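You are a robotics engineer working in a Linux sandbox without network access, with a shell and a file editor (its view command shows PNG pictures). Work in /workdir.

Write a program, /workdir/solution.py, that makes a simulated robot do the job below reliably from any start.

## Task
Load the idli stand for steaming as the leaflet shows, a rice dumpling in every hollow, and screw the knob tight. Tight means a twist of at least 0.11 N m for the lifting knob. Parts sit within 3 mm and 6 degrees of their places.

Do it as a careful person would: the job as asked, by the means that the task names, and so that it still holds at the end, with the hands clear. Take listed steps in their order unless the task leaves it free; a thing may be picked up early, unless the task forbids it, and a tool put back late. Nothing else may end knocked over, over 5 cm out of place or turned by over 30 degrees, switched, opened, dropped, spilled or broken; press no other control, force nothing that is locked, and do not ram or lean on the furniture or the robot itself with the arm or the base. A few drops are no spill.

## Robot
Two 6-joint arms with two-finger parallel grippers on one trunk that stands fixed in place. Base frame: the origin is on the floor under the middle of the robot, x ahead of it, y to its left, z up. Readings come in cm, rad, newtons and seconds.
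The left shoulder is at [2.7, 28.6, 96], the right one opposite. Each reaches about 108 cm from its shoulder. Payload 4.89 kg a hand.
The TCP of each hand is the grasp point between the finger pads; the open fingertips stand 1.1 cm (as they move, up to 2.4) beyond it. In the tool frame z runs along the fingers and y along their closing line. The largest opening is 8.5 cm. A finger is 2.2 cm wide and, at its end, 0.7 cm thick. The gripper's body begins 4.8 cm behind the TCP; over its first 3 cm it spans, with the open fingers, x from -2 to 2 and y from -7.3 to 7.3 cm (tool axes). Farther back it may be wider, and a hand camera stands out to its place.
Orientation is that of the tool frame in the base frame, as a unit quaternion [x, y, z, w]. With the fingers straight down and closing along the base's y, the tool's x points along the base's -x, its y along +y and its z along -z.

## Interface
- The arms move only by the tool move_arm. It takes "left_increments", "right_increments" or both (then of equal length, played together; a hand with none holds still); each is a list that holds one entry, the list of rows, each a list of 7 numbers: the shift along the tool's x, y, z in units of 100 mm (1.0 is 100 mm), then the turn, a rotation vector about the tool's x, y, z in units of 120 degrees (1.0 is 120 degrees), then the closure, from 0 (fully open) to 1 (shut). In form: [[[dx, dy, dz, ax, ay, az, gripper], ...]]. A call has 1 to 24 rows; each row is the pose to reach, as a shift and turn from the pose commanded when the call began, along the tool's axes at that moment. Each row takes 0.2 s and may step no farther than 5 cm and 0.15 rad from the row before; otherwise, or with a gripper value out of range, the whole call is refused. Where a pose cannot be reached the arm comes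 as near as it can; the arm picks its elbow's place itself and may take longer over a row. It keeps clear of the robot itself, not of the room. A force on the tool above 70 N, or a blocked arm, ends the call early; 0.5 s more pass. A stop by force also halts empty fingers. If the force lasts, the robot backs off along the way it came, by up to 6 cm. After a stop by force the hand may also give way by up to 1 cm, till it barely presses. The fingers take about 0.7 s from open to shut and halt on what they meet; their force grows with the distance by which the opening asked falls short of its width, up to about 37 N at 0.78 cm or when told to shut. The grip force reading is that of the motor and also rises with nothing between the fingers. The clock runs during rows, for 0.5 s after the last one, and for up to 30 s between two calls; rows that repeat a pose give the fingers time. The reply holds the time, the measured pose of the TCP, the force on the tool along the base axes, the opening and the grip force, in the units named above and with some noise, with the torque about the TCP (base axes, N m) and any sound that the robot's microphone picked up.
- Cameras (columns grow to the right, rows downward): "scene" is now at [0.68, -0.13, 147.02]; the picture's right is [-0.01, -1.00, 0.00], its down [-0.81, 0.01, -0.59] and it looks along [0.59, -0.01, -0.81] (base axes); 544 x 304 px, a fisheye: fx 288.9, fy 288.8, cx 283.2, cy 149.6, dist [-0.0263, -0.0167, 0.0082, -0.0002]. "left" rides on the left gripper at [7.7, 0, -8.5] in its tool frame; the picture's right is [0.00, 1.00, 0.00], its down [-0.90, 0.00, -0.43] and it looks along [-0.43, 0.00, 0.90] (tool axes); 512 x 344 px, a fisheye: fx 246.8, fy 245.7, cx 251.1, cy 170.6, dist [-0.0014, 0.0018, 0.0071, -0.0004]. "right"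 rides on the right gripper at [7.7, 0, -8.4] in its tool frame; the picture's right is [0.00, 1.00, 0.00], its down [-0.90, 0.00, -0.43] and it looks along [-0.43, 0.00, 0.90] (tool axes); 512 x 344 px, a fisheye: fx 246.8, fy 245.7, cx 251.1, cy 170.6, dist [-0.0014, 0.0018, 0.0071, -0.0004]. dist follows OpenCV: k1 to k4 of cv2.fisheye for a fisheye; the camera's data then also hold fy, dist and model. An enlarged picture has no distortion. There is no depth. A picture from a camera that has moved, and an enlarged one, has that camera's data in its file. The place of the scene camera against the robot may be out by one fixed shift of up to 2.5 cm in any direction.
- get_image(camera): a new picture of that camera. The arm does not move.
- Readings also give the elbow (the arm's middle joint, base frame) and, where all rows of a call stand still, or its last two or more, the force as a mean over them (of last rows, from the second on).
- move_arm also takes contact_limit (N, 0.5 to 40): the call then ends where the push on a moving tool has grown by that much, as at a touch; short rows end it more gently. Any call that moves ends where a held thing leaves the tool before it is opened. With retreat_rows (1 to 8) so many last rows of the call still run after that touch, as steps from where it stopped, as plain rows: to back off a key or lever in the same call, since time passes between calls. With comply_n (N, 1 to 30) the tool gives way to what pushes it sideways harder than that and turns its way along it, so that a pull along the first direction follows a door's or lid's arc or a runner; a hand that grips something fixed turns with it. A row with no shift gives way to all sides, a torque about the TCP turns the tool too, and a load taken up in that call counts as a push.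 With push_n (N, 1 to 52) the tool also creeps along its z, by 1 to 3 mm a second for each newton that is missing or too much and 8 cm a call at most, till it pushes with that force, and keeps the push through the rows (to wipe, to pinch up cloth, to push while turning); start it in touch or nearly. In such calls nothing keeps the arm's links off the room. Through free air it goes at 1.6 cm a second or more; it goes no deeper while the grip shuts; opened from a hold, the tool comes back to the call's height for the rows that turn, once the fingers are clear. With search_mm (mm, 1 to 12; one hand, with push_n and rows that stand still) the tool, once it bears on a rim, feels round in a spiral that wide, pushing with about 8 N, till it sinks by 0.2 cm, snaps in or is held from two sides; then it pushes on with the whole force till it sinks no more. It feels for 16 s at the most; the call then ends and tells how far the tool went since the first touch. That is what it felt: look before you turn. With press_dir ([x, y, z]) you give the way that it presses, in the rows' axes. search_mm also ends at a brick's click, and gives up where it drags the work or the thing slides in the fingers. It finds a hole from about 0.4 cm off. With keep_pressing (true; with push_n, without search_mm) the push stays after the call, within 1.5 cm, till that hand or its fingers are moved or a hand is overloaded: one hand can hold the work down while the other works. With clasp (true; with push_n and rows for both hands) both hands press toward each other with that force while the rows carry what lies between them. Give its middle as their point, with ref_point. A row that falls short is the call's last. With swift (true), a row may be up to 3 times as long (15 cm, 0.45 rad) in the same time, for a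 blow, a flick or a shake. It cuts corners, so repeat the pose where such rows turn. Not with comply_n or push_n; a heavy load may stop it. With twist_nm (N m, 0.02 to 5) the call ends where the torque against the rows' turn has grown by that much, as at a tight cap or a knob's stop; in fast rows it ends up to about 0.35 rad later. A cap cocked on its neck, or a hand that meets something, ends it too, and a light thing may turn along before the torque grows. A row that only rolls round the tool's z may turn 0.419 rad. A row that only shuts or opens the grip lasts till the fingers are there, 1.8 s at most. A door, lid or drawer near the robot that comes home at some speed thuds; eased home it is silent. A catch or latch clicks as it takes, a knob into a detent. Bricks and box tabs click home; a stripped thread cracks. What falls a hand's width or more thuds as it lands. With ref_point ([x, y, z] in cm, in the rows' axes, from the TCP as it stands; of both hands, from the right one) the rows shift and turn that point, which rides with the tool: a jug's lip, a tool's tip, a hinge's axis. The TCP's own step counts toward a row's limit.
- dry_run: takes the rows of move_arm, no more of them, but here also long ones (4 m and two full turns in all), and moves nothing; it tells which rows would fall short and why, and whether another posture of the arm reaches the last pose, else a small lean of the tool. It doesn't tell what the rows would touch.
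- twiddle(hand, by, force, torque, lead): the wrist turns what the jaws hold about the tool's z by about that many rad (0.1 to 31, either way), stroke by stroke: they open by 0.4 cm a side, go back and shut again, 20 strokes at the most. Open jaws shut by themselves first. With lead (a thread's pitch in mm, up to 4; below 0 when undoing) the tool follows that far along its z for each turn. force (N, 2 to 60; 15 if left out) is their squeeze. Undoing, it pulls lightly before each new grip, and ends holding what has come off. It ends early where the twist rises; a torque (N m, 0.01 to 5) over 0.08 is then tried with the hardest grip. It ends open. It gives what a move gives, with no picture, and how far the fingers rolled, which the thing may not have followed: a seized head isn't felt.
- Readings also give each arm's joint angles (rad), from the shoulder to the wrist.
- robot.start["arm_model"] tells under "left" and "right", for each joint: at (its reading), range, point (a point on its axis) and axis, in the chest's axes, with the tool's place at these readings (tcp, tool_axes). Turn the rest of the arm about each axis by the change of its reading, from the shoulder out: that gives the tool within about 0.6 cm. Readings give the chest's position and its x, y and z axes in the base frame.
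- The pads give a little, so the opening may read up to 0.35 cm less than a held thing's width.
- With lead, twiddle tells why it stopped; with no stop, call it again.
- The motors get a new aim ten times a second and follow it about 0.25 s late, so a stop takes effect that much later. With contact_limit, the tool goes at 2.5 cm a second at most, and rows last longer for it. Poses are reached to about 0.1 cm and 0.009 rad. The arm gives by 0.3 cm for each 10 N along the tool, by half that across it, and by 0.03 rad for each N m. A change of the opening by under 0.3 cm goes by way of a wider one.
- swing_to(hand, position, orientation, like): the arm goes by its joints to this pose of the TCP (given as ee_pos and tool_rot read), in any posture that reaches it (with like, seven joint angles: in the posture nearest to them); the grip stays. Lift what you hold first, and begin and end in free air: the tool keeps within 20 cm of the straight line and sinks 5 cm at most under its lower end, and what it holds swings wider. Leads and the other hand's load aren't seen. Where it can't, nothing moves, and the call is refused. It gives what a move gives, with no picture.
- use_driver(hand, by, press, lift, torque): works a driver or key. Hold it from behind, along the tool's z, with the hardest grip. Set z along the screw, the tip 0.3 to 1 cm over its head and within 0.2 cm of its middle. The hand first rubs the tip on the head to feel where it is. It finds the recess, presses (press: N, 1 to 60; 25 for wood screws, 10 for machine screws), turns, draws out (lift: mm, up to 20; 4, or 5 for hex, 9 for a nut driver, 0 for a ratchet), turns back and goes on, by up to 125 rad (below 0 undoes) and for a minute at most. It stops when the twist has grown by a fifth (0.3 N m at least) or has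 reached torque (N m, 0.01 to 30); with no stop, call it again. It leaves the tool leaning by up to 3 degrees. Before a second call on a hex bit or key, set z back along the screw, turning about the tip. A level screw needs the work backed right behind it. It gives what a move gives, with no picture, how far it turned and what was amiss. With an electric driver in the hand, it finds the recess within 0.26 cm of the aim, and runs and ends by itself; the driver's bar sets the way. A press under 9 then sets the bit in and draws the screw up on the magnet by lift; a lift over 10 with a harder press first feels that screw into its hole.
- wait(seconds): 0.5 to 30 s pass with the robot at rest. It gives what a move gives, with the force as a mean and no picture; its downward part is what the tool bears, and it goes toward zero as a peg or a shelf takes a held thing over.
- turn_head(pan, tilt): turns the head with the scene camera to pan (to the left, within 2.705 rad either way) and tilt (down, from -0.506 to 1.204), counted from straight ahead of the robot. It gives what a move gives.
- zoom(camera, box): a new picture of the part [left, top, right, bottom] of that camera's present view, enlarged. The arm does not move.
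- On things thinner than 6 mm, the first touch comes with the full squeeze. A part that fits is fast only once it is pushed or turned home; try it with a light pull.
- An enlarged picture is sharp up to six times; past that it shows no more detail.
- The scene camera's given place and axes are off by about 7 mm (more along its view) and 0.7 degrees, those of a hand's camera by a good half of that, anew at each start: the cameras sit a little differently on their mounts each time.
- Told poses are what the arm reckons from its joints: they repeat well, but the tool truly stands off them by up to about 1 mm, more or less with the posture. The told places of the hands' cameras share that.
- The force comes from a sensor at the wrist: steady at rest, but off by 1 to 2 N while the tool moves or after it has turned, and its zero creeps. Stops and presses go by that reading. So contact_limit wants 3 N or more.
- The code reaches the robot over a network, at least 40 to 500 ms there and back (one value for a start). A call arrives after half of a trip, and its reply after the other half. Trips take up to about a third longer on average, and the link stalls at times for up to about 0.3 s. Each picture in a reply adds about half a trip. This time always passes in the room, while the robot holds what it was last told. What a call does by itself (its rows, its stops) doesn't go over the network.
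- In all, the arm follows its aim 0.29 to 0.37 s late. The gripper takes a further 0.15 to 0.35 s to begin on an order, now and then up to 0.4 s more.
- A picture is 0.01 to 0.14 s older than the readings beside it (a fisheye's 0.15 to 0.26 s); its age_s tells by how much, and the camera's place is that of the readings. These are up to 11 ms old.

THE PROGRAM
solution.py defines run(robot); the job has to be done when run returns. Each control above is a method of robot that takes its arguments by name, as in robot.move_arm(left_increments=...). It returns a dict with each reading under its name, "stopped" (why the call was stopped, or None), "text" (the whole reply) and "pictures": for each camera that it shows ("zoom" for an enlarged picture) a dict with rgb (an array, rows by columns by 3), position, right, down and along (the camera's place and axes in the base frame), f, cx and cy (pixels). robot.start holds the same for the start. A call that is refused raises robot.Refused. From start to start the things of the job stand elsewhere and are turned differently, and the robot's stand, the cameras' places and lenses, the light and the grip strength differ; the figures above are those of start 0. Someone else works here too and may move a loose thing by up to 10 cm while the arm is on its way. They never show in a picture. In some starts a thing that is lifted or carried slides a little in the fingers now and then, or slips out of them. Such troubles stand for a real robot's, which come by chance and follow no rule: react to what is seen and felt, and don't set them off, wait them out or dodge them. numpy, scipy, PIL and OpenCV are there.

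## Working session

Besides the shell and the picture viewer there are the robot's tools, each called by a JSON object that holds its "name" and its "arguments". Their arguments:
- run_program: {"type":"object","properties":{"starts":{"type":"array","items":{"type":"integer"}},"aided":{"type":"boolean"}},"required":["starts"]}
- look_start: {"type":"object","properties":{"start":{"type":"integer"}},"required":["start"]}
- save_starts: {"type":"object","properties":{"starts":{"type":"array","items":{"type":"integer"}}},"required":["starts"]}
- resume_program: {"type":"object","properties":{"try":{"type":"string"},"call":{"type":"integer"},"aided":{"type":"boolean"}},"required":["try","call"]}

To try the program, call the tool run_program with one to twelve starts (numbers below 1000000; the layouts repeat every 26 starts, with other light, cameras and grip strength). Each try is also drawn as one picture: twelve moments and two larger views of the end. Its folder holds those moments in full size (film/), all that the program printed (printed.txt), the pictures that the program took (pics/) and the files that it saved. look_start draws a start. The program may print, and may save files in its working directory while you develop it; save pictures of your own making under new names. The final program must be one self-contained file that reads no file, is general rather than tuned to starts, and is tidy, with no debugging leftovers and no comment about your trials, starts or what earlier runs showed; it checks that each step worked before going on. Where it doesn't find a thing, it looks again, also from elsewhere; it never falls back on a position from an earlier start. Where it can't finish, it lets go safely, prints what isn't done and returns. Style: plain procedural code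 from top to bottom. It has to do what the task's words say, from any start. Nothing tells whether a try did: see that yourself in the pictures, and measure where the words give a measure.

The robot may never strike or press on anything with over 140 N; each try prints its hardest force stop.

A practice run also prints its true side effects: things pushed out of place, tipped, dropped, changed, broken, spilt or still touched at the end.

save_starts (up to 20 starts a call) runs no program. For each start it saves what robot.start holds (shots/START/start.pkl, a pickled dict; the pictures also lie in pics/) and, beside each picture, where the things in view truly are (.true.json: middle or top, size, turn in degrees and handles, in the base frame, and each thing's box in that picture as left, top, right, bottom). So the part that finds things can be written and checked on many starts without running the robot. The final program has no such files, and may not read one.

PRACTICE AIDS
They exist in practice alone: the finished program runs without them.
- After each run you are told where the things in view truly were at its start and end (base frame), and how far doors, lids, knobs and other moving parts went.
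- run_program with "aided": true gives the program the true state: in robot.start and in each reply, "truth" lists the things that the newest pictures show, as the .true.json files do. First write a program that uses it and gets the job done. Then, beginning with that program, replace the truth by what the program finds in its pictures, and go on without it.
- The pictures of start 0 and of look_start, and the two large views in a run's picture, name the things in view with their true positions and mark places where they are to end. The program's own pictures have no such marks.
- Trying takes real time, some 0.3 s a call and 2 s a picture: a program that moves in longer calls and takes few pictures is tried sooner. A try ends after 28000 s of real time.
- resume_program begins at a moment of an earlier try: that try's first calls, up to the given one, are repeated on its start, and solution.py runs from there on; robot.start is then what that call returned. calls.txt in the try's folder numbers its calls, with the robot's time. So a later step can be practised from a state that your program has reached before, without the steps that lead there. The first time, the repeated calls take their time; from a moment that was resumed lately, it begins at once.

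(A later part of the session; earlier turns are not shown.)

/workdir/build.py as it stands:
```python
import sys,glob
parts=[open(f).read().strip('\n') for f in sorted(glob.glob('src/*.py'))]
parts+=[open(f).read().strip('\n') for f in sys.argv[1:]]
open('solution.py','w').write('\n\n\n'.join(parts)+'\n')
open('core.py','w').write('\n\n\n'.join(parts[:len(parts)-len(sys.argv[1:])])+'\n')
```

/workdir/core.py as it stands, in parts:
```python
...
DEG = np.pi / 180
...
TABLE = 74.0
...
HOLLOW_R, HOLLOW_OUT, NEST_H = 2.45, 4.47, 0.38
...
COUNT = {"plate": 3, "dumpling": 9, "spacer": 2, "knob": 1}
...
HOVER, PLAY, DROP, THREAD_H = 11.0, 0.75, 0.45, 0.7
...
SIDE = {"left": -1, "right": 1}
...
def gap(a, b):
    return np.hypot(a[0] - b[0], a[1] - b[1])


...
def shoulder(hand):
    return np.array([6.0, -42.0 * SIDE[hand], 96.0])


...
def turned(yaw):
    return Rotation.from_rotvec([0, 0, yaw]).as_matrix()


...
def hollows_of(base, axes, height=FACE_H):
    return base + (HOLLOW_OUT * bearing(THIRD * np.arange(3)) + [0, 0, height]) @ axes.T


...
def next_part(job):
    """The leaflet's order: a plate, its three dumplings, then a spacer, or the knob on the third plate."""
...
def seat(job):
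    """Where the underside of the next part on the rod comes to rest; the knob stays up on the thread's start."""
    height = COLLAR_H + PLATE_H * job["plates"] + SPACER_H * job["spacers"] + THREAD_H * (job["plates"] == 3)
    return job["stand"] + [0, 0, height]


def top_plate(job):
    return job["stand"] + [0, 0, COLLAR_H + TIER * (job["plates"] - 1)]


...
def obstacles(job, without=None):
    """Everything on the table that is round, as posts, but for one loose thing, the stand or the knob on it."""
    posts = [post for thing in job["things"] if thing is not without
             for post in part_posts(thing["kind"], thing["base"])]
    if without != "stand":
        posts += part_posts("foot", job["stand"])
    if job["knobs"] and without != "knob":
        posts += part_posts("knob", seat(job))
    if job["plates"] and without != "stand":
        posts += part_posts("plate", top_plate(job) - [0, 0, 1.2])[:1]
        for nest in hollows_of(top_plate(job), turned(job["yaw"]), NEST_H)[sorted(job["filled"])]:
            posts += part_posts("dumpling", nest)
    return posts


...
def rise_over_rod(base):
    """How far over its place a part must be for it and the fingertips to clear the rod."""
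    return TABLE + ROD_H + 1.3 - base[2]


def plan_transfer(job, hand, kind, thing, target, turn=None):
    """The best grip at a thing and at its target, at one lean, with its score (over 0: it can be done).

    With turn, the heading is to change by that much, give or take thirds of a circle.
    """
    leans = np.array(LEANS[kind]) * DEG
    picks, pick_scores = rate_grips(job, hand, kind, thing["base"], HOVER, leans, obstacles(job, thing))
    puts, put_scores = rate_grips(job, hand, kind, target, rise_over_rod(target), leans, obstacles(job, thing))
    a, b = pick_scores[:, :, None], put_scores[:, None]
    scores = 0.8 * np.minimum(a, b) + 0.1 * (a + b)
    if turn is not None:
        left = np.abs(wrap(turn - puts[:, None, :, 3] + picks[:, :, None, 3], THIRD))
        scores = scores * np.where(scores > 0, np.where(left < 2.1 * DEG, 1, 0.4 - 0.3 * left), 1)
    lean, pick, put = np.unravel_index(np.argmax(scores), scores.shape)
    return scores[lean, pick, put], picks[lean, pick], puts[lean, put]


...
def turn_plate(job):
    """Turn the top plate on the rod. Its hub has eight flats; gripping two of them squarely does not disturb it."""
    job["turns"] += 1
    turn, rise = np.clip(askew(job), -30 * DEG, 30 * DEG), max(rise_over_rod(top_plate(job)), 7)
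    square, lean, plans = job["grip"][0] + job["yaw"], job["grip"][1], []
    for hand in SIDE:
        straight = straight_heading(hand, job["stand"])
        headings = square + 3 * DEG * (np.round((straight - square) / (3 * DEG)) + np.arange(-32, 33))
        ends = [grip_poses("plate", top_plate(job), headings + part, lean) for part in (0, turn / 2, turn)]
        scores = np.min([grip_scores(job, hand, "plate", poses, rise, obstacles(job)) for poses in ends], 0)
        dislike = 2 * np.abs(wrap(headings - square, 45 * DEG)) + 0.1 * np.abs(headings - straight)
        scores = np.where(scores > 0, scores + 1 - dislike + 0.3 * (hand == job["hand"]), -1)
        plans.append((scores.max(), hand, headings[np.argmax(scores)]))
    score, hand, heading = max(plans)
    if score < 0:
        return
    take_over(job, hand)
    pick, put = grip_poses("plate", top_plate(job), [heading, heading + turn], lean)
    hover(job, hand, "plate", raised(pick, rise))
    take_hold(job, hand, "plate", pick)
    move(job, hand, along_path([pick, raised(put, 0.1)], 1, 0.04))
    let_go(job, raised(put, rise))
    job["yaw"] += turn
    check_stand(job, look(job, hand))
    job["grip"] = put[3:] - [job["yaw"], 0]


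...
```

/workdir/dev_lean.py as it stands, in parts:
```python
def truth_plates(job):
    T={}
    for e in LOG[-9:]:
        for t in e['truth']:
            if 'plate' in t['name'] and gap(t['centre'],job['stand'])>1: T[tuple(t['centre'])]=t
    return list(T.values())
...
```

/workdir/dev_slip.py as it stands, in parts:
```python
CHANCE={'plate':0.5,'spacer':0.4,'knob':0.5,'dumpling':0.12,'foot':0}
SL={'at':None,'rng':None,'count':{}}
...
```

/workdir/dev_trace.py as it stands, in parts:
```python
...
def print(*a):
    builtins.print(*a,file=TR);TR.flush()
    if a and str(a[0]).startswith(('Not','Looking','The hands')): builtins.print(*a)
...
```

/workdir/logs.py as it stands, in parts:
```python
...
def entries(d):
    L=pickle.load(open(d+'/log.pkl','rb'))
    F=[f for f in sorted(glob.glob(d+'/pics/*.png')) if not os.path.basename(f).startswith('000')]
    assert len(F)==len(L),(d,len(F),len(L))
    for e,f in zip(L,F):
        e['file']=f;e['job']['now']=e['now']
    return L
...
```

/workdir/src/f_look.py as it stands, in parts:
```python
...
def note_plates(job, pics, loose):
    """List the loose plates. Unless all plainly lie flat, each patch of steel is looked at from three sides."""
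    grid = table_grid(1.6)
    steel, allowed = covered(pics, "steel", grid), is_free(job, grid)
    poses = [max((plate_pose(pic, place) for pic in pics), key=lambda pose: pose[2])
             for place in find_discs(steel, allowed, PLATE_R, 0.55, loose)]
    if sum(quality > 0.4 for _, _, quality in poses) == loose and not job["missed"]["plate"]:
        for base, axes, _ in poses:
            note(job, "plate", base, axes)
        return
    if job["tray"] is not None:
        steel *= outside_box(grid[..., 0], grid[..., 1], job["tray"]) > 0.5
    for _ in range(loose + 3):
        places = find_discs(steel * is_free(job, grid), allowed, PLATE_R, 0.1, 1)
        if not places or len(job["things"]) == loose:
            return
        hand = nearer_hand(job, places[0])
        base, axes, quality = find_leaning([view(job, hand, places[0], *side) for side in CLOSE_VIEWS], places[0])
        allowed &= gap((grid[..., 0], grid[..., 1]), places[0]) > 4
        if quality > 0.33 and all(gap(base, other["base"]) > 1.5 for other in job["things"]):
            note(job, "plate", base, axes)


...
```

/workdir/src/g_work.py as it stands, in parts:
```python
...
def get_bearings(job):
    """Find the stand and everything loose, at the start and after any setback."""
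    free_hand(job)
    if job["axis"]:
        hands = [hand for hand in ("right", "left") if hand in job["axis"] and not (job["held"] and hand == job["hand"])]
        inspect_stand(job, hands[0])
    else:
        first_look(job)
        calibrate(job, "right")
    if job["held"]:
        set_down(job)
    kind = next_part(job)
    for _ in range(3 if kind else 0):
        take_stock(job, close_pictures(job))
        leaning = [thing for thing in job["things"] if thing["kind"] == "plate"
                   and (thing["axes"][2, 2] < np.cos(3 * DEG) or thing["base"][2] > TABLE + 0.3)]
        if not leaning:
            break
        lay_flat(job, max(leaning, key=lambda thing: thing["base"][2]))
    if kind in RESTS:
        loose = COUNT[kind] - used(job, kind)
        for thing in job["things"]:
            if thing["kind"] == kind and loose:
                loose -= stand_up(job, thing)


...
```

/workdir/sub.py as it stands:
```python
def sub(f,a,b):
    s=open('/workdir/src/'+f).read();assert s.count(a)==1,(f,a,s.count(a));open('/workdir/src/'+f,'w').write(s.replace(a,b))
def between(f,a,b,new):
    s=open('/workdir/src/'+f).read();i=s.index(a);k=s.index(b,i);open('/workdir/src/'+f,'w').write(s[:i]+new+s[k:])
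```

```bash
cd /workdir && python3 - <<'EOF'
from sub import *
sub('e_plan.py','''    """Everything on the table that is round, as posts, but for one loose thing, the stand or the knob on it."""''','''    """Everything round on the table, as posts, but for one loose thing, the stand, its top plate's face or its knob."""''')
sub('e_plan.py','top_plate(job) - [0, 0, 1.2])[:1]','top_plate(job) - [0, 0, 1.2 * (without == "face")])[:1]')
sub('e_plan.py','rise_over_rod(target), leans, obstacles(job, thing))','rise_over_rod(target), leans, obstacles(job, "face"))')
sub('g_work.py','poses, rise, obstacles(job)) for poses in ends','poses, rise, obstacles(job, "face")) for poses in ends')
EOF
python3 build.py; cat > t_plan2.py <<'EOF'
# replay all logged picks: best plan score with the present obstacle model
import sys
from logs import *
import core
low=[]
for d in sorted(glob.glob('runs/02[23]_*')):
    for e in entries(d):
        if e['tag']!='fetch': continue
        j=e['job'];kind=next_part(j);j.setdefault('missed',{k:[] for k in COUNT})
        for t in j['things']: t['axes']=turned(t.get('yaw',0));t.setdefault('doubt',0)
        if kind=='dumpling':
            nests=hollows_of(top_plate(j),turned(j['yaw']),NEST_H+DROP)
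            target=nests[max({0,1,2}-j['filled'],key=lambda n:gap(nests[n],shoulder('right')))]
        else: target=seat(j)
        best=max(plan_transfer(j,h,kind,t,target)[0] for t in j['things'] if t['kind']==kind for h in SIDE) if j['plates'] and not(kind=='dumpling' and sum(t['kind']==kind for t in j['things'])>3) else 9
        if best<1.35: low.append((d[-2:],e['n'],kind[:2],round(float(best),2)))
print(low)
EOF
timeout 570 python3 t_plan2.py
```

```text
[]
```

```bash
cd /workdir && sed -i 's/for e in LOG\[-9:\]:/for e in LOG[-3:]+[e for e in LOG if e["tag"]=="close_pictures"][-8:]:/' dev_lean.py && python3 build.py dev_trace.py dev_lean.py
```

```text
(no output)
```

{"name": "run_program", "arguments": {"starts": [60,64,65], "aided": true}}

```text
start 60: the program ran to its end; ended at 971 s after 456 calls; force stops 0; side effects: none; picture: runs/033_start60/film.png
truly, at the start (base frame, cm): stand foot middle [90.1, -7.5, 81.5], turned -32.0 degrees; idli plate middle [71.2, 6.6, 75.4], turned -86.0 degrees; rice dumpling middle [65.9, -26.9, 75.7], turned -73.0 degrees; rice dumpling middle [92.4, -22.0, 75.7], turned -124.0 degrees; rice dumpling middle [62.6, -50.3, 75.7], turned 70.0 degrees; brass spacer middle [69.6, -17.5, 74.9], turned -129.0 degrees; idli plate middle [70.9, 26.3, 75.4], turned 178.0 degrees; rice dumpling middle [91.6, -35.7, 75.7], turned 83.0 degrees; rice dumpling middle [67.1, -57.9, 75.7], turned -99.0 degrees; rice dumpling middle [77.5, -55.4, 75.7], turned 53.0 degrees; brass spacer middle [75.3, -27.8, 74.9], turned -113.0 degrees; idli plate middle [89.7, 16.9, 75.4], turned -92.0 degrees; rice dumpling middle [92.6, -46.3, 75.7], turned -76.0 degrees; rice dumpling middle [90.7, -28.2,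 75.7], turned 94.0 degrees; rice dumpling middle [100.7, -35.2, 75.7], turned 157.0 degrees; lifting knob middle [107.8, -44.4, 75.7], turned 12.0 degrees
truly, at the end (base frame, cm): stand foot middle [77.8, 6.5, 81.5], turned -32.0 degrees; idli plate middle [78.1, -16.9, 75.4], turned -61.0 degrees; rice dumpling middle [81.6, 4.2, 77.6], turned 6.0 degrees; rice dumpling middle [78.0, 11.2, 77.6], turned -154.0 degrees; rice dumpling middle [62.6, -50.3, 75.7], turned 70.0 degrees; brass spacer middle [77.9, 6.6, 79.3], turned -152.0 degrees; idli plate middle [71.0, 26.4, 75.4], turned 170.0 degrees; rice dumpling middle [91.6, -35.7, 75.7], turned 83.0 degrees; rice dumpling middle [67.1, -57.9, 75.7], turned -99.0 degrees; rice dumpling middle [77.5, -55.4, 75.7], turned 53.0 degrees; brass spacer middle [75.4, -27.8, 74.9], turned -111.0 degrees; idli plate middle [77.9, 6.6, 77.0], turned -62.0 degrees; rice dumpling middle [92.6, -46.3, 75.7], turned -76.0 degrees; rice dumpling middle [74.0, 4.7, 77.6], turned 116.0 degrees; rice dumpling middle [100.7, -35.2, 75.7], turned 157.0 degrees; lifting knob middle [107.8, -44.4, 75.7], turned 12.0 degrees

start 64: the program ran to its end; ended at 853 s after 402 calls; force stops 0; side effects: none; picture: runs/033_start64/film.png
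truly, at the start (base frame, cm): stand foot middle [73.4, -22.1, 81.5], turned -73.0 degrees; idli plate middle [71.2, 9.7, 75.4], turned -167.0 degrees; rice dumpling middle [70.3, -9.1, 75.7], turned 72.0 degrees; rice dumpling middle [86.0, -15.2, 75.7], turned 149.0 degrees; rice dumpling middle [68.8, -61.4, 75.7], turned -162.0 degrees; brass spacer middle [62.3, -27.5, 74.9], turned -166.0 degrees; idli plate middle [75.3, 34.7, 75.4], turned 5.0 degrees; rice dumpling middle [62.3, -40.1, 75.7], turned -6.0 degrees; rice dumpling middle [71.3, -39.0, 76.1], turned -143.0 degrees; rice dumpling middle [103.6, -46.3, 75.7], turned -160.0 degrees; brass spacer middle [83.8, -8.2, 74.9], turned -7.0 degrees; idli plate middle [90.6, 4.5, 75.4], turned 91.0 degrees; rice dumpling middle [90.0, -43.6, 75.7], turned 56.0 degrees; rice dumpling middle [101.8, -40.5, 75.7], turned 94.0 degrees; rice dumpling middle [90.9, -58.8, 75.7], turned -17.0 degrees; lifting knob middle [89.3, -9.0, 75.7], turned 156.0 degrees
truly, at the end (base frame, cm): stand foot middle [73.4, -22.1, 81.5], turned -73.0 degrees; idli plate middle [90.5, -2.3, 75.4], turned -107.0 degrees; rice dumpling middle [76.5, -25.0, 77.6], turned 132.0 degrees; rice dumpling middle [74.2, -17.9, 77.6], turned 109.0 degrees; rice dumpling middle [68.8, -61.4, 75.7], turned -162.0 degrees; brass spacer middle [73.3, -22.1, 79.3], turned -165.0 degrees; idli plate middle [75.3, 34.7, 75.4], turned 5.0 degrees; rice dumpling middle [62.3, -40.1, 75.7], turned -6.0 degrees; rice dumpling middle [69.0, -23.7, 77.6], turned -134.0 degrees; rice dumpling middle [103.6, -46.3, 75.7], turned -160.0 degrees; brass spacer middle [83.8, -8.2, 74.9], turned -7.0 degrees; idli plate middle [73.3, -22.1, 77.0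], turned 50.0 degrees; rice dumpling middle [90.0, -43.6, 75.7], turned 56.0 degrees; rice dumpling middle [101.8, -40.5, 75.7], turned 94.0 degrees; rice dumpling middle [90.9, -58.8, 75.7], turned -17.0 degrees; lifting knob middle [88.2, -12.0, 75.7], turned 111.0 degrees
Looking again, as the plate slipped out of the fingers

start 65: the program ran to its end; ended at 1117 s after 521 calls; force stops 0; side effects: none; picture: runs/033_start65/film.png
truly, at the start (base frame, cm): stand foot middle [86.2, -15.2, 81.5], turned 91.0 degrees; idli plate middle [69.7, -14.7, 75.4], turned -179.0 degrees; rice dumpling middle [88.8, -32.0, 75.7], turned 3.0 degrees; rice dumpling middle [77.3, -56.6, 75.7], turned 90.0 degrees; rice dumpling middle [69.6, -35.7, 76.1], turned 153.0 degrees; brass spacer middle [63.6, -28.3, 74.9], turned -110.0 degrees; idli plate middle [70.5, 30.7, 75.4], turned -16.0 degrees; rice dumpling middle [79.8, -34.8, 76.1], turned 12.0 degrees; rice dumpling middle [63.9, -52.8, 75.7], turned -65.0 degrees; rice dumpling middle [111.8, -47.1, 75.7], turned 165.0 degrees; idli plate middle [88.9, 3.1, 75.4], turned -165.0 degrees; rice dumpling middle [63.5, -42.3, 75.7], turned 164.0 degrees; rice dumpling middle [101.9, -53.4, 75.7], turned -79.0 degrees; rice dumpling middle [79.3, -26.6, 75.7], turned 111.0 degrees; lifting knob middle [94.9, -35.2, 75.7], turned -45.0 degrees; steel tray middle [75.2, -41.8, 74.7], turned -89.0 degrees
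truly, at the end (base frame, cm): stand foot middle [86.2, -15.2, 81.5], turned 91.0 degrees; idli plate middle [68.6, -4.4, 75.4], turned 151.0 degrees; rice dumpling middle [87.0, -11.0, 77.6], turned -33.0 degrees; rice dumpling middle [77.3, -56.6, 75.7], turned 90.0 degrees; rice dumpling middle [69.6, -35.7, 76.1], turned 154.0 degrees; brass spacer middle [63.6, -28.3, 74.9], turned -111.0 degrees; idli plate middle [70.5, 30.7, 75.4], turned -16.0 degrees; rice dumpling middle [82.2, -16.8, 77.6], turned 74.0 degrees; rice dumpling middle [63.9, -52.8, 75.7], turned -65.0 degrees; rice dumpling middle [111.8, -47.1, 75.7], turned 165.0 degrees; brass spacer middle [86.2, -15.3, 79.3], turned 120.0 degrees; idli plate middle [86.2, -15.3, 77.0], turned 172.0 degrees; rice dumpling middle [63.5, -42.3, 75.7], turned 164.0 degrees; rice dumpling middle [101.9, -53.4, 75.7], turned -79.0 degrees; rice dumpling middle [89.7, -18.2, 77.6], turned -178.0 degrees; lifting knob middle [94.9, -35.2, 75.7], turned -45.0 degrees
Looking again, as the plate slipped out of the fingers
Looking again, as the fingers did not get hold of the plate
```

```bash
cd /workdir && for s in 60 64 65; do echo == $s; grep -h "FORCED\|ODD\|LEAN\|Looking\|lay_flat\|shift_stand" runs/033_start$s/trace.txt | grep -v "LEAN.*, 0)$" | sed 's/^ *[0-9.]* #/#/' | cut -c1-130; grep "LEAN.*, 0)$" runs/033_start$s/trace.txt | awk '{print $2,$(NF-5)}' | tr '\n' ';'; echo; done; grep -B6 "Looking" runs/033_start6[45]/trace.txt | grep -v "LEAN\|take_stock\|find_lean" | cut -c26-170
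```

```text
== 60
FORCED 0 [ 80.1 -11.   87.3] stand [90.17 -7.58 74.  ]
ODD after [([79.7, -12.4, 75.4], 0), ([70.9, 26.3, 75.4], 0), ([89.7, 16.9, 75.4], 0)] known 3
FORCED 1 [ 73.9 -29.7  80. ] stand [90.15 -7.58 74.  ]
LEAN q0.62 est [ 76.  -30.4  76.2] tilt 3.8 true ([75.9, -30.4, 76.3], 5)
#133 lay_flat [ 75.99 -30.3   74.85] -> None
ODD after [([75.2, -9.4, 75.4], 0), ([70.9, 26.3, 75.4], 0), ([89.7, 16.9, 75.4], 0)] known 3
#166 shift_stand [78.   6.5 74. ] -> None
FORCED 2 [73.8 -1.1 83.3] stand [77.87  6.52 74.  ]
LEAN q0.61 est [73.6 -2.2 77.4] tilt 20.3 true ([73.6, -2.2, 77.3], 22)
#294 lay_flat [73.67 -1.72 76.04] -> None
ODD after [([78.1, -16.9, 75.4], 0), ([70.9, 26.3, 75.4], 0)] known 2
FORCED 3 [70.1 -1.2 88.9] stand [77.85  6.62 74.  ]
LEAN q0.62 est [67.6 -4.  76.1] tilt 9.7 true ([67.6, -3.9, 76.0], 11)
#366 lay_flat [67.67 -3.75 74.68] -> None
ODD after [([78.1, -16.9, 75.4], 0), ([70.9, 26.3, 75.4], 0)] known 2
FORCED 4 [ 70.8 -34.6  80. ] stand [77.93  6.57 74.  ]
LEAN q0.64 est [ 70.7 -34.5  76.1] tilt 4.1 true ([70.6, -34.5, 76.1], 5)
#438 lay_flat [ 70.62 -34.42  74.74] -> None
ODD after [([78.1, -16.9, 75.4], 0), ([71.0, 26.4, 75.4], 0)] known 2
q0.67 0.2;q0.63 0.8;q0.64 0.6;q0.63 1.0;q0.64 1.4;
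== 64
Looking again, as the plate slipped out of the fingers
FORCED 1 [88.9 -5.7 80. ] stand [ 73.38 -22.16  74.  ]
LEAN q0.67 est [88.9 -5.4 77.6] tilt 13.5 true ([89.0, -5.2, 77.4], 13)
#133 lay_flat [88.95 -5.69 76.21] -> None
ODD after [([71.0, 9.5, 75.4], 0), ([75.3, 34.7, 75.4], 0), ([90.6, 4.5, 75.4], 0)] known 3
FORCED 2 [ 80.2 -27.5  84.5] stand [ 73.37 -22.18  74.  ]
LEAN q0.59 est [ 84.1 -27.3  77.2] tilt 19.8 true ([84.2, -27.1, 77.1], 20)
#279 lay_flat [ 83.61 -27.11  75.88] -> None
ODD after [([71.3, 9.6, 75.4], 0), ([75.3, 34.7, 75.4], 0)] known 2
FORCED 3 [ 82.4 -22.   86. ] stand [ 73.28 -22.23  74.  ]
LEAN q0.56 est [ 82.4 -22.1  77.4] tilt 21.3 true ([82.6, -21.9, 77.3], 21)
#352 lay_flat [ 81.93 -22.25  76.12] -> None
ODD after [([71.6, 9.6, 75.4], 0), ([75.3, 34.7, 75.4], 0)] known 2
FORCED 4 [89.9 -3.2 80. ] stand [ 73.39 -22.19  74.  ]
ODD after [([90.5, -2.3, 75.4], 0), ([75.3, 34.7, 75.4], 0)] known 2
q0.67 0.3;q0.56 0.3;q0.66 0.3;q0.66 0.2;
== 65
Looking again, as the plate slipped out of the fingers
Looking again, as the fingers did not get hold of the plate
FORCED 2 [78.9 -8.5 89.9] stand [ 86.25 -15.27  74.  ]
LEAN q0.67 est [78.9 -8.  77. ] tilt 17.4 true ([78.7, -7.8, 76.8], 18)
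#275 lay_flat [79.23 -8.2  75.68] -> None
LEAN q0.66 est [ 68.6 -21.4  75.9] tilt 5.8 true ([68.5, -21.2, 75.7], 5)
#315 lay_flat [ 68.54 -21.5   74.47] -> None
ODD after [([69.0, -4.5, 75.4], 0), ([70.5, 30.7, 75.4], 0)] known 2
FORCED 3 [85.9 -5.2 89. ] stand [ 86.36 -15.31  74.  ]
LEAN q0.66 est [86.  -4.9 77.5] tilt 22.4 true ([85.9, -4.8, 77.4], 22)
#402 lay_flat [86.07 -5.47 76.25] -> None
ODD after [([68.5, -4.4, 75.4], 0), ([70.5, 30.7, 75.4], 0)] known 2
FORCED 4 [ 69.8 -31.6  80. ] stand [ 86.3  -15.35  74.  ]
LEAN q0.63 est [ 69.1 -29.3  76.7] tilt 16.0 true ([69.0, -29.1, 76.6], 16)
#489 lay_flat [ 68.97 -29.68  75.38] -> None
ODD after [([68.6, -4.4, 75.4], 0), ([70.5, 30.7, 75.4], 0)] known 2
q0.61 0.5;q0.66 0.4;q0.64 0.3;q0.62 0.2;q0.61 0.4;q0.67 0.1;q0.63 0.2;q0.64 0.2;q0.62 0.3;q0.64 0.4;q0.65 0.2;q0.64 0.2;q0.62 0.5;q0.63 0.1;q0.64 0.2;q0.62 0.3;
t-  71.0 #40 find_round foot [ 73.31 -22.16  74.  ] 11 -> [ 73.66 -22.48  74.  ] (yaw 0.0 tilt 0.0) 0.71
t-  71.0 #40 fit_mount [ 73.31 -22.16  74.  ] -> [ 0.29 -0.12 -0.05 -0.01  0.    0.  ] [ 73.37 -22.16  74.  ] 0.79
t-  71.0 #40 choose plate [ 73.37 -22.16  75.6 ] None -> [71.0 9.7 78.06 h-16 l36] [72.9 -21.8 79.66 h-35 l36] left [71.59  9.53 74.  ]
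t-  77.0 #43 find_round plate [71.59  9.53 74.  ] 2 -> [71.19  9.58 74.  ] (yaw 103.3 tilt 0.0) 0.69
t-  77.0 #43 measure q0.11 [71.19  9.58 74.  ] -> True
t-  83.5 #46 take_hold left plate [70.6 9.8 78.06 h-16 l36] -> None
t:Looking again, as the plate slipped out of the fingers

t- 117.9 #60 find_round foot [ 86.35 -15.3   74.  ] 11 -> [ 85.14 -15.43  74.  ] (yaw 0.0 tilt 0.0) 0.68
t- 117.9 #60 fit_mount [ 86.35 -15.3   74.  ] -> [-0.21  0.49 -0.93 -0.01 -0.01  0.  ] [ 86.26 -15.26  74.  ] 0.74
t- 117.9 #60 choose plate [ 86.26 -15.26  75.6 ] None -> [69.3 -14.5 78.19 h-33 l36] [85.7 -15.0 79.66 h-28 l36] left [ 69.78 -14.84  74.14]
t- 123.0 #63 find_round plate [ 69.78 -14.84  74.14] 2 -> [ 69.63 -14.62  74.14] (yaw 91.4 tilt 0.0) 0.66
t- 123.0 #63 measure q0.29 [ 69.63 -14.62  74.14] -> True
t- 129.2 #66 take_hold left plate [69.1 -14.3 78.19 h-33 l36] -> None
t:Looking again, as the plate slipped out of the fingers

t- 145.5 #74 find_round foot [ 86.33 -15.29  74.  ] 11 -> [ 86.33 -15.3   74.  ] (yaw 0.0 tilt 0.0) 0.76
t- 145.5 #74 hollow_scores [ 86.33 -15.3   74.  ] (yaw 0.0 tilt 0.0) 0 -> [-0.34 -0.67 -0.66]
t- 174.0 #92 choose plate [ 86.24 -15.26  75.6 ] None -> [69.2 -14.5 78.06 h-33 l36] [85.7 -15.0 79.66 h-28 l36] left [ 69.77 -14.82  74.  ]
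t- 180.8 #95 find_round plate [ 69.77 -14.82  74.  ] 2 -> [ 69.72 -14.54  74.  ] (yaw 85.3 tilt 0.0) 0.62
t- 180.8 #95 measure q0.18 [ 69.72 -14.54  74.  ] -> True
t:Looking again, as the fingers did not get hold of the plate
```

```bash
cd /workdir; grep -h "shift_stand" runs/02[2-6]_*/trace.txt | wc -l; for d in runs/02[2-3]_*; do python3 - $d <<'EOF'
import sys,re
t=open(sys.argv[1]+'/trace.txt').read()
m=re.search(r'fit_mount.*\] \[ *([-\d.]+) +([-\d.]+)',t);s=re.findall(r'shift_stand \[ *([-\d.]+) +([-\d.]+)',t)
if s: print(sys.argv[1],m.groups(),s)
EOF
done
```

```text
8
runs/022_start17 ('91.24', '-21.18') [('88.', '-22.5')]
runs/022_start19 ('66.67', '-8.28') [('68.5', '-8.5')]
runs/022_start20 ('87.87', '-3.81') [('86.', '-8.')]
runs/023_start22 ('87.7', '6.13') [('85.5', '7.')]
runs/023_start23 ('90.03', '-14.11') [('88.5', '-14.5')]
runs/023_start25 ('86.31', '0.62') [('83.', '-2.')]
```

```bash
cd /workdir && python3 - <<'EOF'
from sub import *
sub('f_look.py','''        if quality > 0.33 and all(gap(base, other["base"]) > 1.5 for other in job["things"]):
''','''        if axes[2, 2] > np.cos(2.5 * DEG) and base[2] < TABLE + 0.35:
            base[2] = TABLE
        if quality > 0.33 and all(gap(base, other["base"]) > 1.5 for other in job["things"]):
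''')
sub('g_work.py','''        leaning = [thing for thing in job["things"] if thing["kind"] == "plate"
                   and (thing["axes"][2, 2] < np.cos(3 * DEG) or thing["base"][2] > TABLE + 0.3)]
''','''        leaning = [thing for thing in job["things"] if thing["kind"] == "plate" and thing["base"][2] > TABLE + 0.01]
''')
EOF
python3 build.py; python3 lint.py | grep -v shadows; sed -i "s/'spacer':0.4,'knob':0.5/'spacer':0.35,'knob':0.5/; s/'plate':0.5/'plate':0.35/; s/'dumpling':0.12/'dumpling':0.1/" dev_slip.py; python3 build.py dev_trace.py dev_slip.py; grep -h "LEAN" runs/033*/trace.txt runs/029*/trace.txt | grep -v "q0.[012]" | awk '{gsub(/[][(),]/,"");print $6"/"$8"/"$NF}' | sort -t/ -k3 -n | tr '\n' ' '
```

```text
unused set() long [41, 378, 422, 427, 440, 502, 741, 745, 752, 804, 821, 1057, 1177, 1374, 1441] lines 1452
75.3/0.2/0 75.3/0.3/0 75.4/0.3/0 75.4/0.3/0 75.4/1.4/0 75.5/0.1/0 75.5/0.2/0 75.5/0.2/0 75.5/0.2/0 75.5/0.2/0 75.5/0.2/0 75.5/0.2/0 75.5/0.3/0 75.5/0.4/0 75.5/0.4/0 75.5/0.5/0 75.5/0.6/0 75.5/0.8/0 75.5/1.0/0 75.6/0.1/0 75.6/0.2/0 75.6/0.3/0 75.6/0.3/0 75.6/0.4/0 75.6/0.5/0 75.9/5.8/5 76.1/4.1/5 76.2/3.8/5 76.1/6.7/6 76.4/5.6/6 75.8/6.3/7 76.2/8.4/8 76.4/9.3/9 76.7/8.9/9 77.5/9.4/9 76.1/9.7/11 77.6/13.5/13 76.7/14.5/15 76.7/16.0/16 76.7/15.7/17 76.8/16.5/17 77./17.4/18 77.1/18.4/18 77.6/18.9/19 77.1/18.9/20 77.2/19.8/20 77.3/20.3/20 77.3/19.6/21 77.3/19.6/21 77.4/21.3/21 77.4/20.3/22 77.5/22.4/22 
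```

{"name": "run_program", "arguments": {"starts": [66,67,68,69,70,71], "aided": true}}

```text
start 66: the program ran to its end; ended at 924 s after 391 calls; force stops 0; side effects: none; picture: runs/034_start66/film.png
truly, at the start (base frame, cm): stand foot middle [78.6, -20.1, 81.5], turned -11.0 degrees; idli plate middle [70.3, 1.1, 75.4], turned -91.0 degrees; rice dumpling middle [71.3, -43.2, 76.1], turned -163.0 degrees; rice dumpling middle [68.9, -54.3, 76.1], turned -105.0 degrees; rice dumpling middle [94.5, -31.1, 75.7], turned -143.0 degrees; brass spacer middle [72.6, -31.5, 74.9], turned 112.0 degrees; idli plate middle [91.1, 25.1, 75.4], turned 79.0 degrees; rice dumpling middle [94.8, -44.8, 75.7], turned 86.0 degrees; rice dumpling middle [88.1, -64.0, 75.7], turned 91.0 degrees; rice dumpling middle [65.8, -31.7, 75.7], turned -47.0 degrees; brass spacer middle [104.4, -41.6, 74.9], turned 102.0 degrees; idli plate middle [89.2, -0.9, 75.4], turned 96.0 degrees; rice dumpling middle [90.7, -16.0, 75.7], turned 46.0 degrees; rice dumpling middle [94.9, -53.5, 75.7], turned -134.0 degrees; rice dumpling middle [66.4, -23.8, 75.7], turned -40.0 degrees; lifting knob middle [104.7, -46.8, 75.7], turned -80.0 degrees
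truly, at the end (base frame, cm): stand foot middle [78.6, -20.2, 81.5], turned -10.0 degrees; idli plate middle [78.6, -20.2, 81.7], turned -72.0 degrees; rice dumpling middle [81.7, -23.4, 87.0], turned -26.0 degrees; brass spacer middle [78.6, -20.2, 79.3], turned 29.0 degrees; idli plate middle [78.6, -20.2, 86.4], turned 47.0 degrees; rice dumpling middle [74.4, -21.7, 82.3], turned 104.0 degrees; rice dumpling middle [74.3, -21.7, 87.0], turned 116.0 degrees; rice dumpling middle [74.3, -21.7, 77.6], turned -36.0 degrees; idli plate middle [78.7, -20.2, 77.0], turned 48.0 degrees; rice dumpling middle [79.6, -16.0, 87.0], turned -82.0 degrees; lifting knob middle [78.6, -20.2, 89.5], turned -104.0 degrees
Looking again, as the spacer slipped out of the fingers.
Looking again, as the plate slipped out of the fingers.
Looking again, as the plate slipped out of the fingers.

start 67: the program ran to its end; ended at 854 s after 339 calls; force stops 0; side effects: none; picture: runs/034_start67/film.png
truly, at the start (base frame, cm): stand foot middle [85.4, -6.4, 81.5], turned -89.0 degrees; idli plate middle [80.2, 11.6, 75.4], turned -87.0 degrees; rice dumpling middle [97.4, -31.5, 75.7], turned -57.0 degrees; rice dumpling middle [91.4, -33.0, 75.7], turned -79.0 degrees; rice dumpling middle [70.3, -9.3, 75.7], turned 155.0 degrees; brass spacer middle [72.0, -2.8, 74.9], turned 48.0 degrees; idli plate middle [75.5, 36.4, 75.4], turned 64.0 degrees; rice dumpling middle [78.3, -21.2, 75.7], turned 159.0 degrees; rice dumpling middle [95.4, -7.5, 75.7], turned -59.0 degrees; rice dumpling middle [85.8, -20.9, 75.7], turned -51.0 degrees; brass spacer middle [69.7, -18.9, 74.9], turned -137.0 degrees; idli plate middle [99.3, 30.7, 75.4], turned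 -177.0 degrees; rice dumpling middle [93.1, -53.5, 75.7], turned -161.0 degrees; rice dumpling middle [96.0, -14.7, 75.7], turned -115.0 degrees; rice dumpling middle [105.1, -42.9, 75.7], turned -161.0 degrees; lifting knob middle [97.2, -42.3, 75.7], turned -4.0 degrees
truly, at the end (base frame, cm): stand foot middle [85.4, -6.4, 81.5], turned -89.0 degrees; idli plate middle [85.3, -6.3, 77.0], turned -74.0 degrees; rice dumpling middle [86.3, -2.0, 87.0], turned -26.0 degrees; rice dumpling middle [81.0, -7.5, 82.3], turned -56.0 degrees; rice dumpling middle [86.4, -2.3, 82.3], turned 117.0 degrees; brass spacer middle [85.3, -6.4, 79.3], turned 39.0 degrees; idli plate middle [85.3, -6.4, 86.4], turned 45.0 degrees; rice dumpling middle [88.4, -9.4, 82.3], turned -141.0 degrees; rice dumpling middle [86.3, -1.8, 77.6], turned -109.0 degrees; rice dumpling middle [81.0, -7.4, 77.6], turned -43.0 degrees; brass spacer middle [85.3, -6.4, 84.0], turned -131.0 degrees; idli plate middle [85.3, -6.4, 81.7], turned 165.0 degrees; rice dumpling middle [81.0, -7.4, 87.0], turned -126.0 degrees; rice dumpling middle [88.5, -9.3, 77.6], turned -56.0 degrees; rice dumpling middle [88.4, -9.4, 87.0], turned -149.0 degrees; lifting knob middle [85.4, -6.4, 89.5], turned -4.0 degrees
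Looking again, as the plate slipped out of the fingers.
Looking again, as the dumpling slipped out of the fingers.

start 68: the program ran to its end; ended at 925 s after 372 calls; force stops 0; side effects: none; picture: runs/034_start68/film.png
truly, at the start (base frame, cm): stand foot middle [77.0, -6.1, 81.5], turned -5.0 degrees; idli plate middle [69.2, 10.2, 75.4], turned -90.0 degrees; rice dumpling middle [91.9, -37.6, 75.7], turned 35.0 degrees; rice dumpling middle [86.2, -47.2, 75.7], turned 107.0 degrees; rice dumpling middle [71.9, -51.5, 75.7], turned -18.0 degrees; brass spacer middle [90.8, -31.4, 74.9], turned 41.0 degrees; idli plate middle [67.3, 34.0, 75.4], turned 148.0 degrees; rice dumpling middle [90.7, -10.2, 75.7], turned -48.0 degrees; rice dumpling middle [79.1, -17.3, 75.7], turned 40.0 degrees; rice dumpling middle [86.4, -41.4, 75.7], turned -10.0 degrees; brass spacer middle [79.3, -23.5, 74.9], turned -76.0 degrees; idli plate middle [88.4, 21.5, 75.4], turned -96.0 degrees; rice dumpling middle [72.0, -57.6, 75.7], turned 116.0 degrees; rice dumpling middle [72.3, -18.4, 75.7], turned 129.0 degrees; rice dumpling middle [62.7, -17.0, 75.7], turned -146.0 degrees; lifting knob middle [110.5, -30.3, 75.7], turned 125.0 degrees
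truly, at the end (base frame, cm): stand foot middle [77.0, -6.1, 81.5], turned -6.0 degrees; idli plate middle [77.0, -6.1, 77.0], turned -65.0 degrees; rice dumpling middle [77.5, -1.8, 87.0], turned 158.0 degrees; rice dumpling middle [80.5, -8.9, 87.0], turned 5.0 degrees; idli plate middle [77.0, -6.1, 86.4], turned 173.0 degrees; rice dumpling middle [73.0, -8.2, 77.6], turned -46.0 degrees; rice dumpling middle [77.5, -1.5, 77.6], turned -53.0 degrees; rice dumpling middle [73.1, -7.9, 82.3], turned 13.0 degrees; idli plate middle [77.0, -6.1, 81.7], turned -66.0 degrees; rice dumpling middle [72.9, -8.0, 87.0], turned 167.0 degrees; rice dumpling middle [80.5, -8.6, 77.6], turned -162.0 degrees; rice dumpling middle [77.5, -1.8, 82.3], turned 175.0 degrees; lifting knob middle [77.0, -6.1, 89.5], turned 74.0 degrees
Looking again, as the fingers did not get hold of the plate.
Looking again, as the plate slipped out of the fingers.

start 69: the program ran to its end; ended at 1558 s after 652 calls; force stops 0; side effects: none; picture: runs/034_start69/film.png
truly, at the start (base frame, cm): stand foot middle [91.4, -21.2, 81.5], turned -93.0 degrees; idli plate middle [70.5, 8.7, 75.4], turned 96.0 degrees; rice dumpling middle [98.7, -35.4, 75.7], turned -150.0 degrees; rice dumpling middle [64.8, -56.4, 75.7], turned -102.0 degrees; rice dumpling middle [61.8, -44.9, 75.7], turned -24.0 degrees; idli plate middle [74.1, 32.6, 75.4], turned -80.0 degrees; rice dumpling middle [70.7, -5.2, 75.7], turned -123.0 degrees; rice dumpling middle [71.2, -12.0, 75.7], turned 146.0 degrees; rice dumpling middle [92.0, -58.0, 75.7], turned 119.0 degrees; brass spacer middle [87.7, -11.5, 74.9], turned 76.0 degrees; idli plate middle [89.4, 5.0, 75.4], turned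 -177.0 degrees; rice dumpling middle [78.3, -60.4, 75.7], turned 62.0 degrees; rice dumpling middle [71.8, -21.8, 75.7], turned -103.0 degrees; rice dumpling middle [81.0, -11.7, 75.7], turned -11.0 degrees; lifting knob middle [96.2, -46.6, 75.7], turned 134.0 degrees; steel tray middle [74.5, -42.0, 74.7], turned -90.0 degrees
truly, at the end (base frame, cm): stand foot middle [86.9, -24.6, 81.5], turned -98.0 degrees; idli plate middle [86.9, -24.6, 81.7], turned 43.0 degrees; rice dumpling middle [82.6, -25.8, 77.6], turned -142.0 degrees; rice dumpling middle [82.6, -25.7, 87.0], turned -60.0 degrees; rice dumpling middle [82.7, -25.6, 82.3], turned -3.0 degrees; idli plate middle [86.9, -24.6, 86.4], turned -77.0 degrees; rice dumpling middle [88.2, -20.5, 82.3], turned 178.0 degrees; rice dumpling middle [89.8, -28.0, 82.3], turned 95.0 degrees; rice dumpling middle [89.8, -27.7, 87.0], turned -119.0 degrees; brass spacer middle [86.9, -24.6, 84.0], turned 99.0 degrees; idli plate middle [86.9, -24.6, 77.0], turned 164.0 degrees; rice dumpling middle [88.2, -20.5, 87.0], turned 114.0 degrees; rice dumpling middle [88.0, -20.5, 77.6], turned -146.0 degrees; lifting knob middle [86.9, -24.6, 89.5], turned 101.0 degrees
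Looking again, as the spacer slipped out of the fingers.
Looking again, as the dumpling slipped out of the fingers.
Looking again, as the knob slipped out of the fingers.
Looking again, as no knob was found where a hand can take it.
Looking again, as no knob was found where a hand can take it.
Looking again, as no knob was found where a hand can take it.
Looking again, as no knob was found where a hand can take it.
Looking again, as the knob is not where it was seen.

start 70: the program ran to its end; ended at 1400 s after 687 calls; force stops 0; side effects: none; picture: runs/034_start70/film.png
truly, at the start (base frame, cm): stand foot middle [87.4, -14.8, 81.5], turned 105.0 degrees; idli plate middle [75.3, 4.0, 75.4], turned -83.0 degrees; rice dumpling middle [68.1, -56.0, 75.7], turned -21.0 degrees; rice dumpling middle [91.8, -28.1, 75.7], turned 69.0 degrees; rice dumpling middle [61.3, -33.6, 75.7], turned 96.0 degrees; brass spacer middle [76.9, -21.7, 74.9], turned 154.0 degrees; idli plate middle [74.2, 26.3, 75.4], turned 148.0 degrees; rice dumpling middle [93.2, -56.8, 75.7], turned 53.0 degrees; rice dumpling middle [77.1, -40.2, 76.1], turned 17.0 degrees; rice dumpling middle [69.7, -18.7, 75.7], turned -59.0 degrees; brass spacer middle [100.5, -44.2, 74.9], turned -50.0 degrees; idli plate middle [98.3, 24.8, 75.4], turned -9.0 degrees; rice dumpling middle [68.7, -25.1, 75.7], turned 157.0 degrees; rice dumpling middle [94.9, -39.4, 75.7], turned -61.0 degrees; rice dumpling middle [88.5, -35.6, 75.7], turned -113.0 degrees; lifting knob middle [101.7, -51.4, 75.7], turned 140.0 degrees
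truly, at the end (base frame, cm): 
Looking again, as the plate slipped out of the fingers.
Looking again, as the fingers did not get hold of the plate.
Looking again, as the plate slipped out of the fingers.
Looking again, as the dumpling slipped out of the fingers.
Looking again, as the dumpling slipped out of the fingers.
Looking again, as the plate slipped out of the fingers.
Looking again, as the fingers did not get hold of the plate.
Looking again, as the fingers did not get hold of the plate.
Looking again, as the fingers did not get hold of the plate.
Looking again, as the fingers did not get hold of the plate.
Looking again, as the fingers did not get hold of the plate.
Looking again, as the fingers did not get hold of the plate.
Not done, as the fingers did not get hold of the plate. The knob is not tight. Parts not on the stand: 1 plate, 3 dumpling, 1 knob.

start 71: the program ran to its end; ended at 901 s after 375 calls; force stops 0; side effects: none; picture: runs/034_start71/film.png
truly, at the start (base frame, cm): stand foot middle [66.6, -8.2, 81.5], turned -68.0 degrees; idli plate middle [71.6, 12.4, 75.4], turned -89.0 degrees; rice dumpling middle [92.9, -37.4, 75.7], turned 6.0 degrees; rice dumpling middle [82.8, -1.7, 75.7], turned -16.0 degrees; rice dumpling middle [78.7, -18.3, 75.7], turned 177.0 degrees; brass spacer middle [103.7, -41.9, 74.9], turned 115.0 degrees; idli plate middle [70.9, 31.6, 75.4], turned -95.0 degrees; rice dumpling middle [82.0, -57.1, 75.7], turned -146.0 degrees; rice dumpling middle [95.1, -47.2, 75.7], turned 121.0 degrees; rice dumpling middle [65.8, -22.5, 75.7], turned 6.0 degrees; brass spacer middle [83.5, -22.5, 74.9], turned -23.0 degrees; idli plate middle [98.3, 28.7, 75.4], turned 109.0 degrees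; rice dumpling middle [89.7, -54.4, 75.7], turned 147.0 degrees; rice dumpling middle [98.8, -19.2, 75.7], turned -170.0 degrees; rice dumpling middle [86.3, -37.6, 75.7], turned 21.0 degrees; lifting knob middle [86.7, -16.1, 75.7], turned 80.0 degrees
truly, at the end (base frame, cm): stand foot middle [68.5, -8.5, 81.5], turned -69.0 degrees; idli plate middle [68.5, -8.5, 77.0], turned -63.0 degrees; rice dumpling middle [64.6, -10.4, 82.3], turned 26.0 degrees; rice dumpling middle [64.4, -10.4, 77.6], turned -23.0 degrees; rice dumpling middle [68.9, -4.0, 77.6], turned 142.0 degrees; brass spacer middle [68.5, -8.6, 84.0], turned 129.0 degrees; idli plate middle [68.5, -8.5, 81.7], turned 177.0 degrees; rice dumpling middle [72.2, -10.9, 87.0], turned -95.0 degrees; rice dumpling middle [68.7, -4.1, 87.0], turned -130.0 degrees; idli plate middle [68.5, -8.5, 86.4], turned 56.0 degrees; rice dumpling middle [64.4, -10.5, 87.0], turned -174.0 degrees; rice dumpling middle [68.7, -4.0, 82.3], turned 152.0 degrees; lifting knob middle [68.5, -8.5, 89.5], turned 62.0 degrees
Looking again, as the fingers did not get hold of the spacer.
Looking again, as the dumpling slipped out of the fingers.
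```

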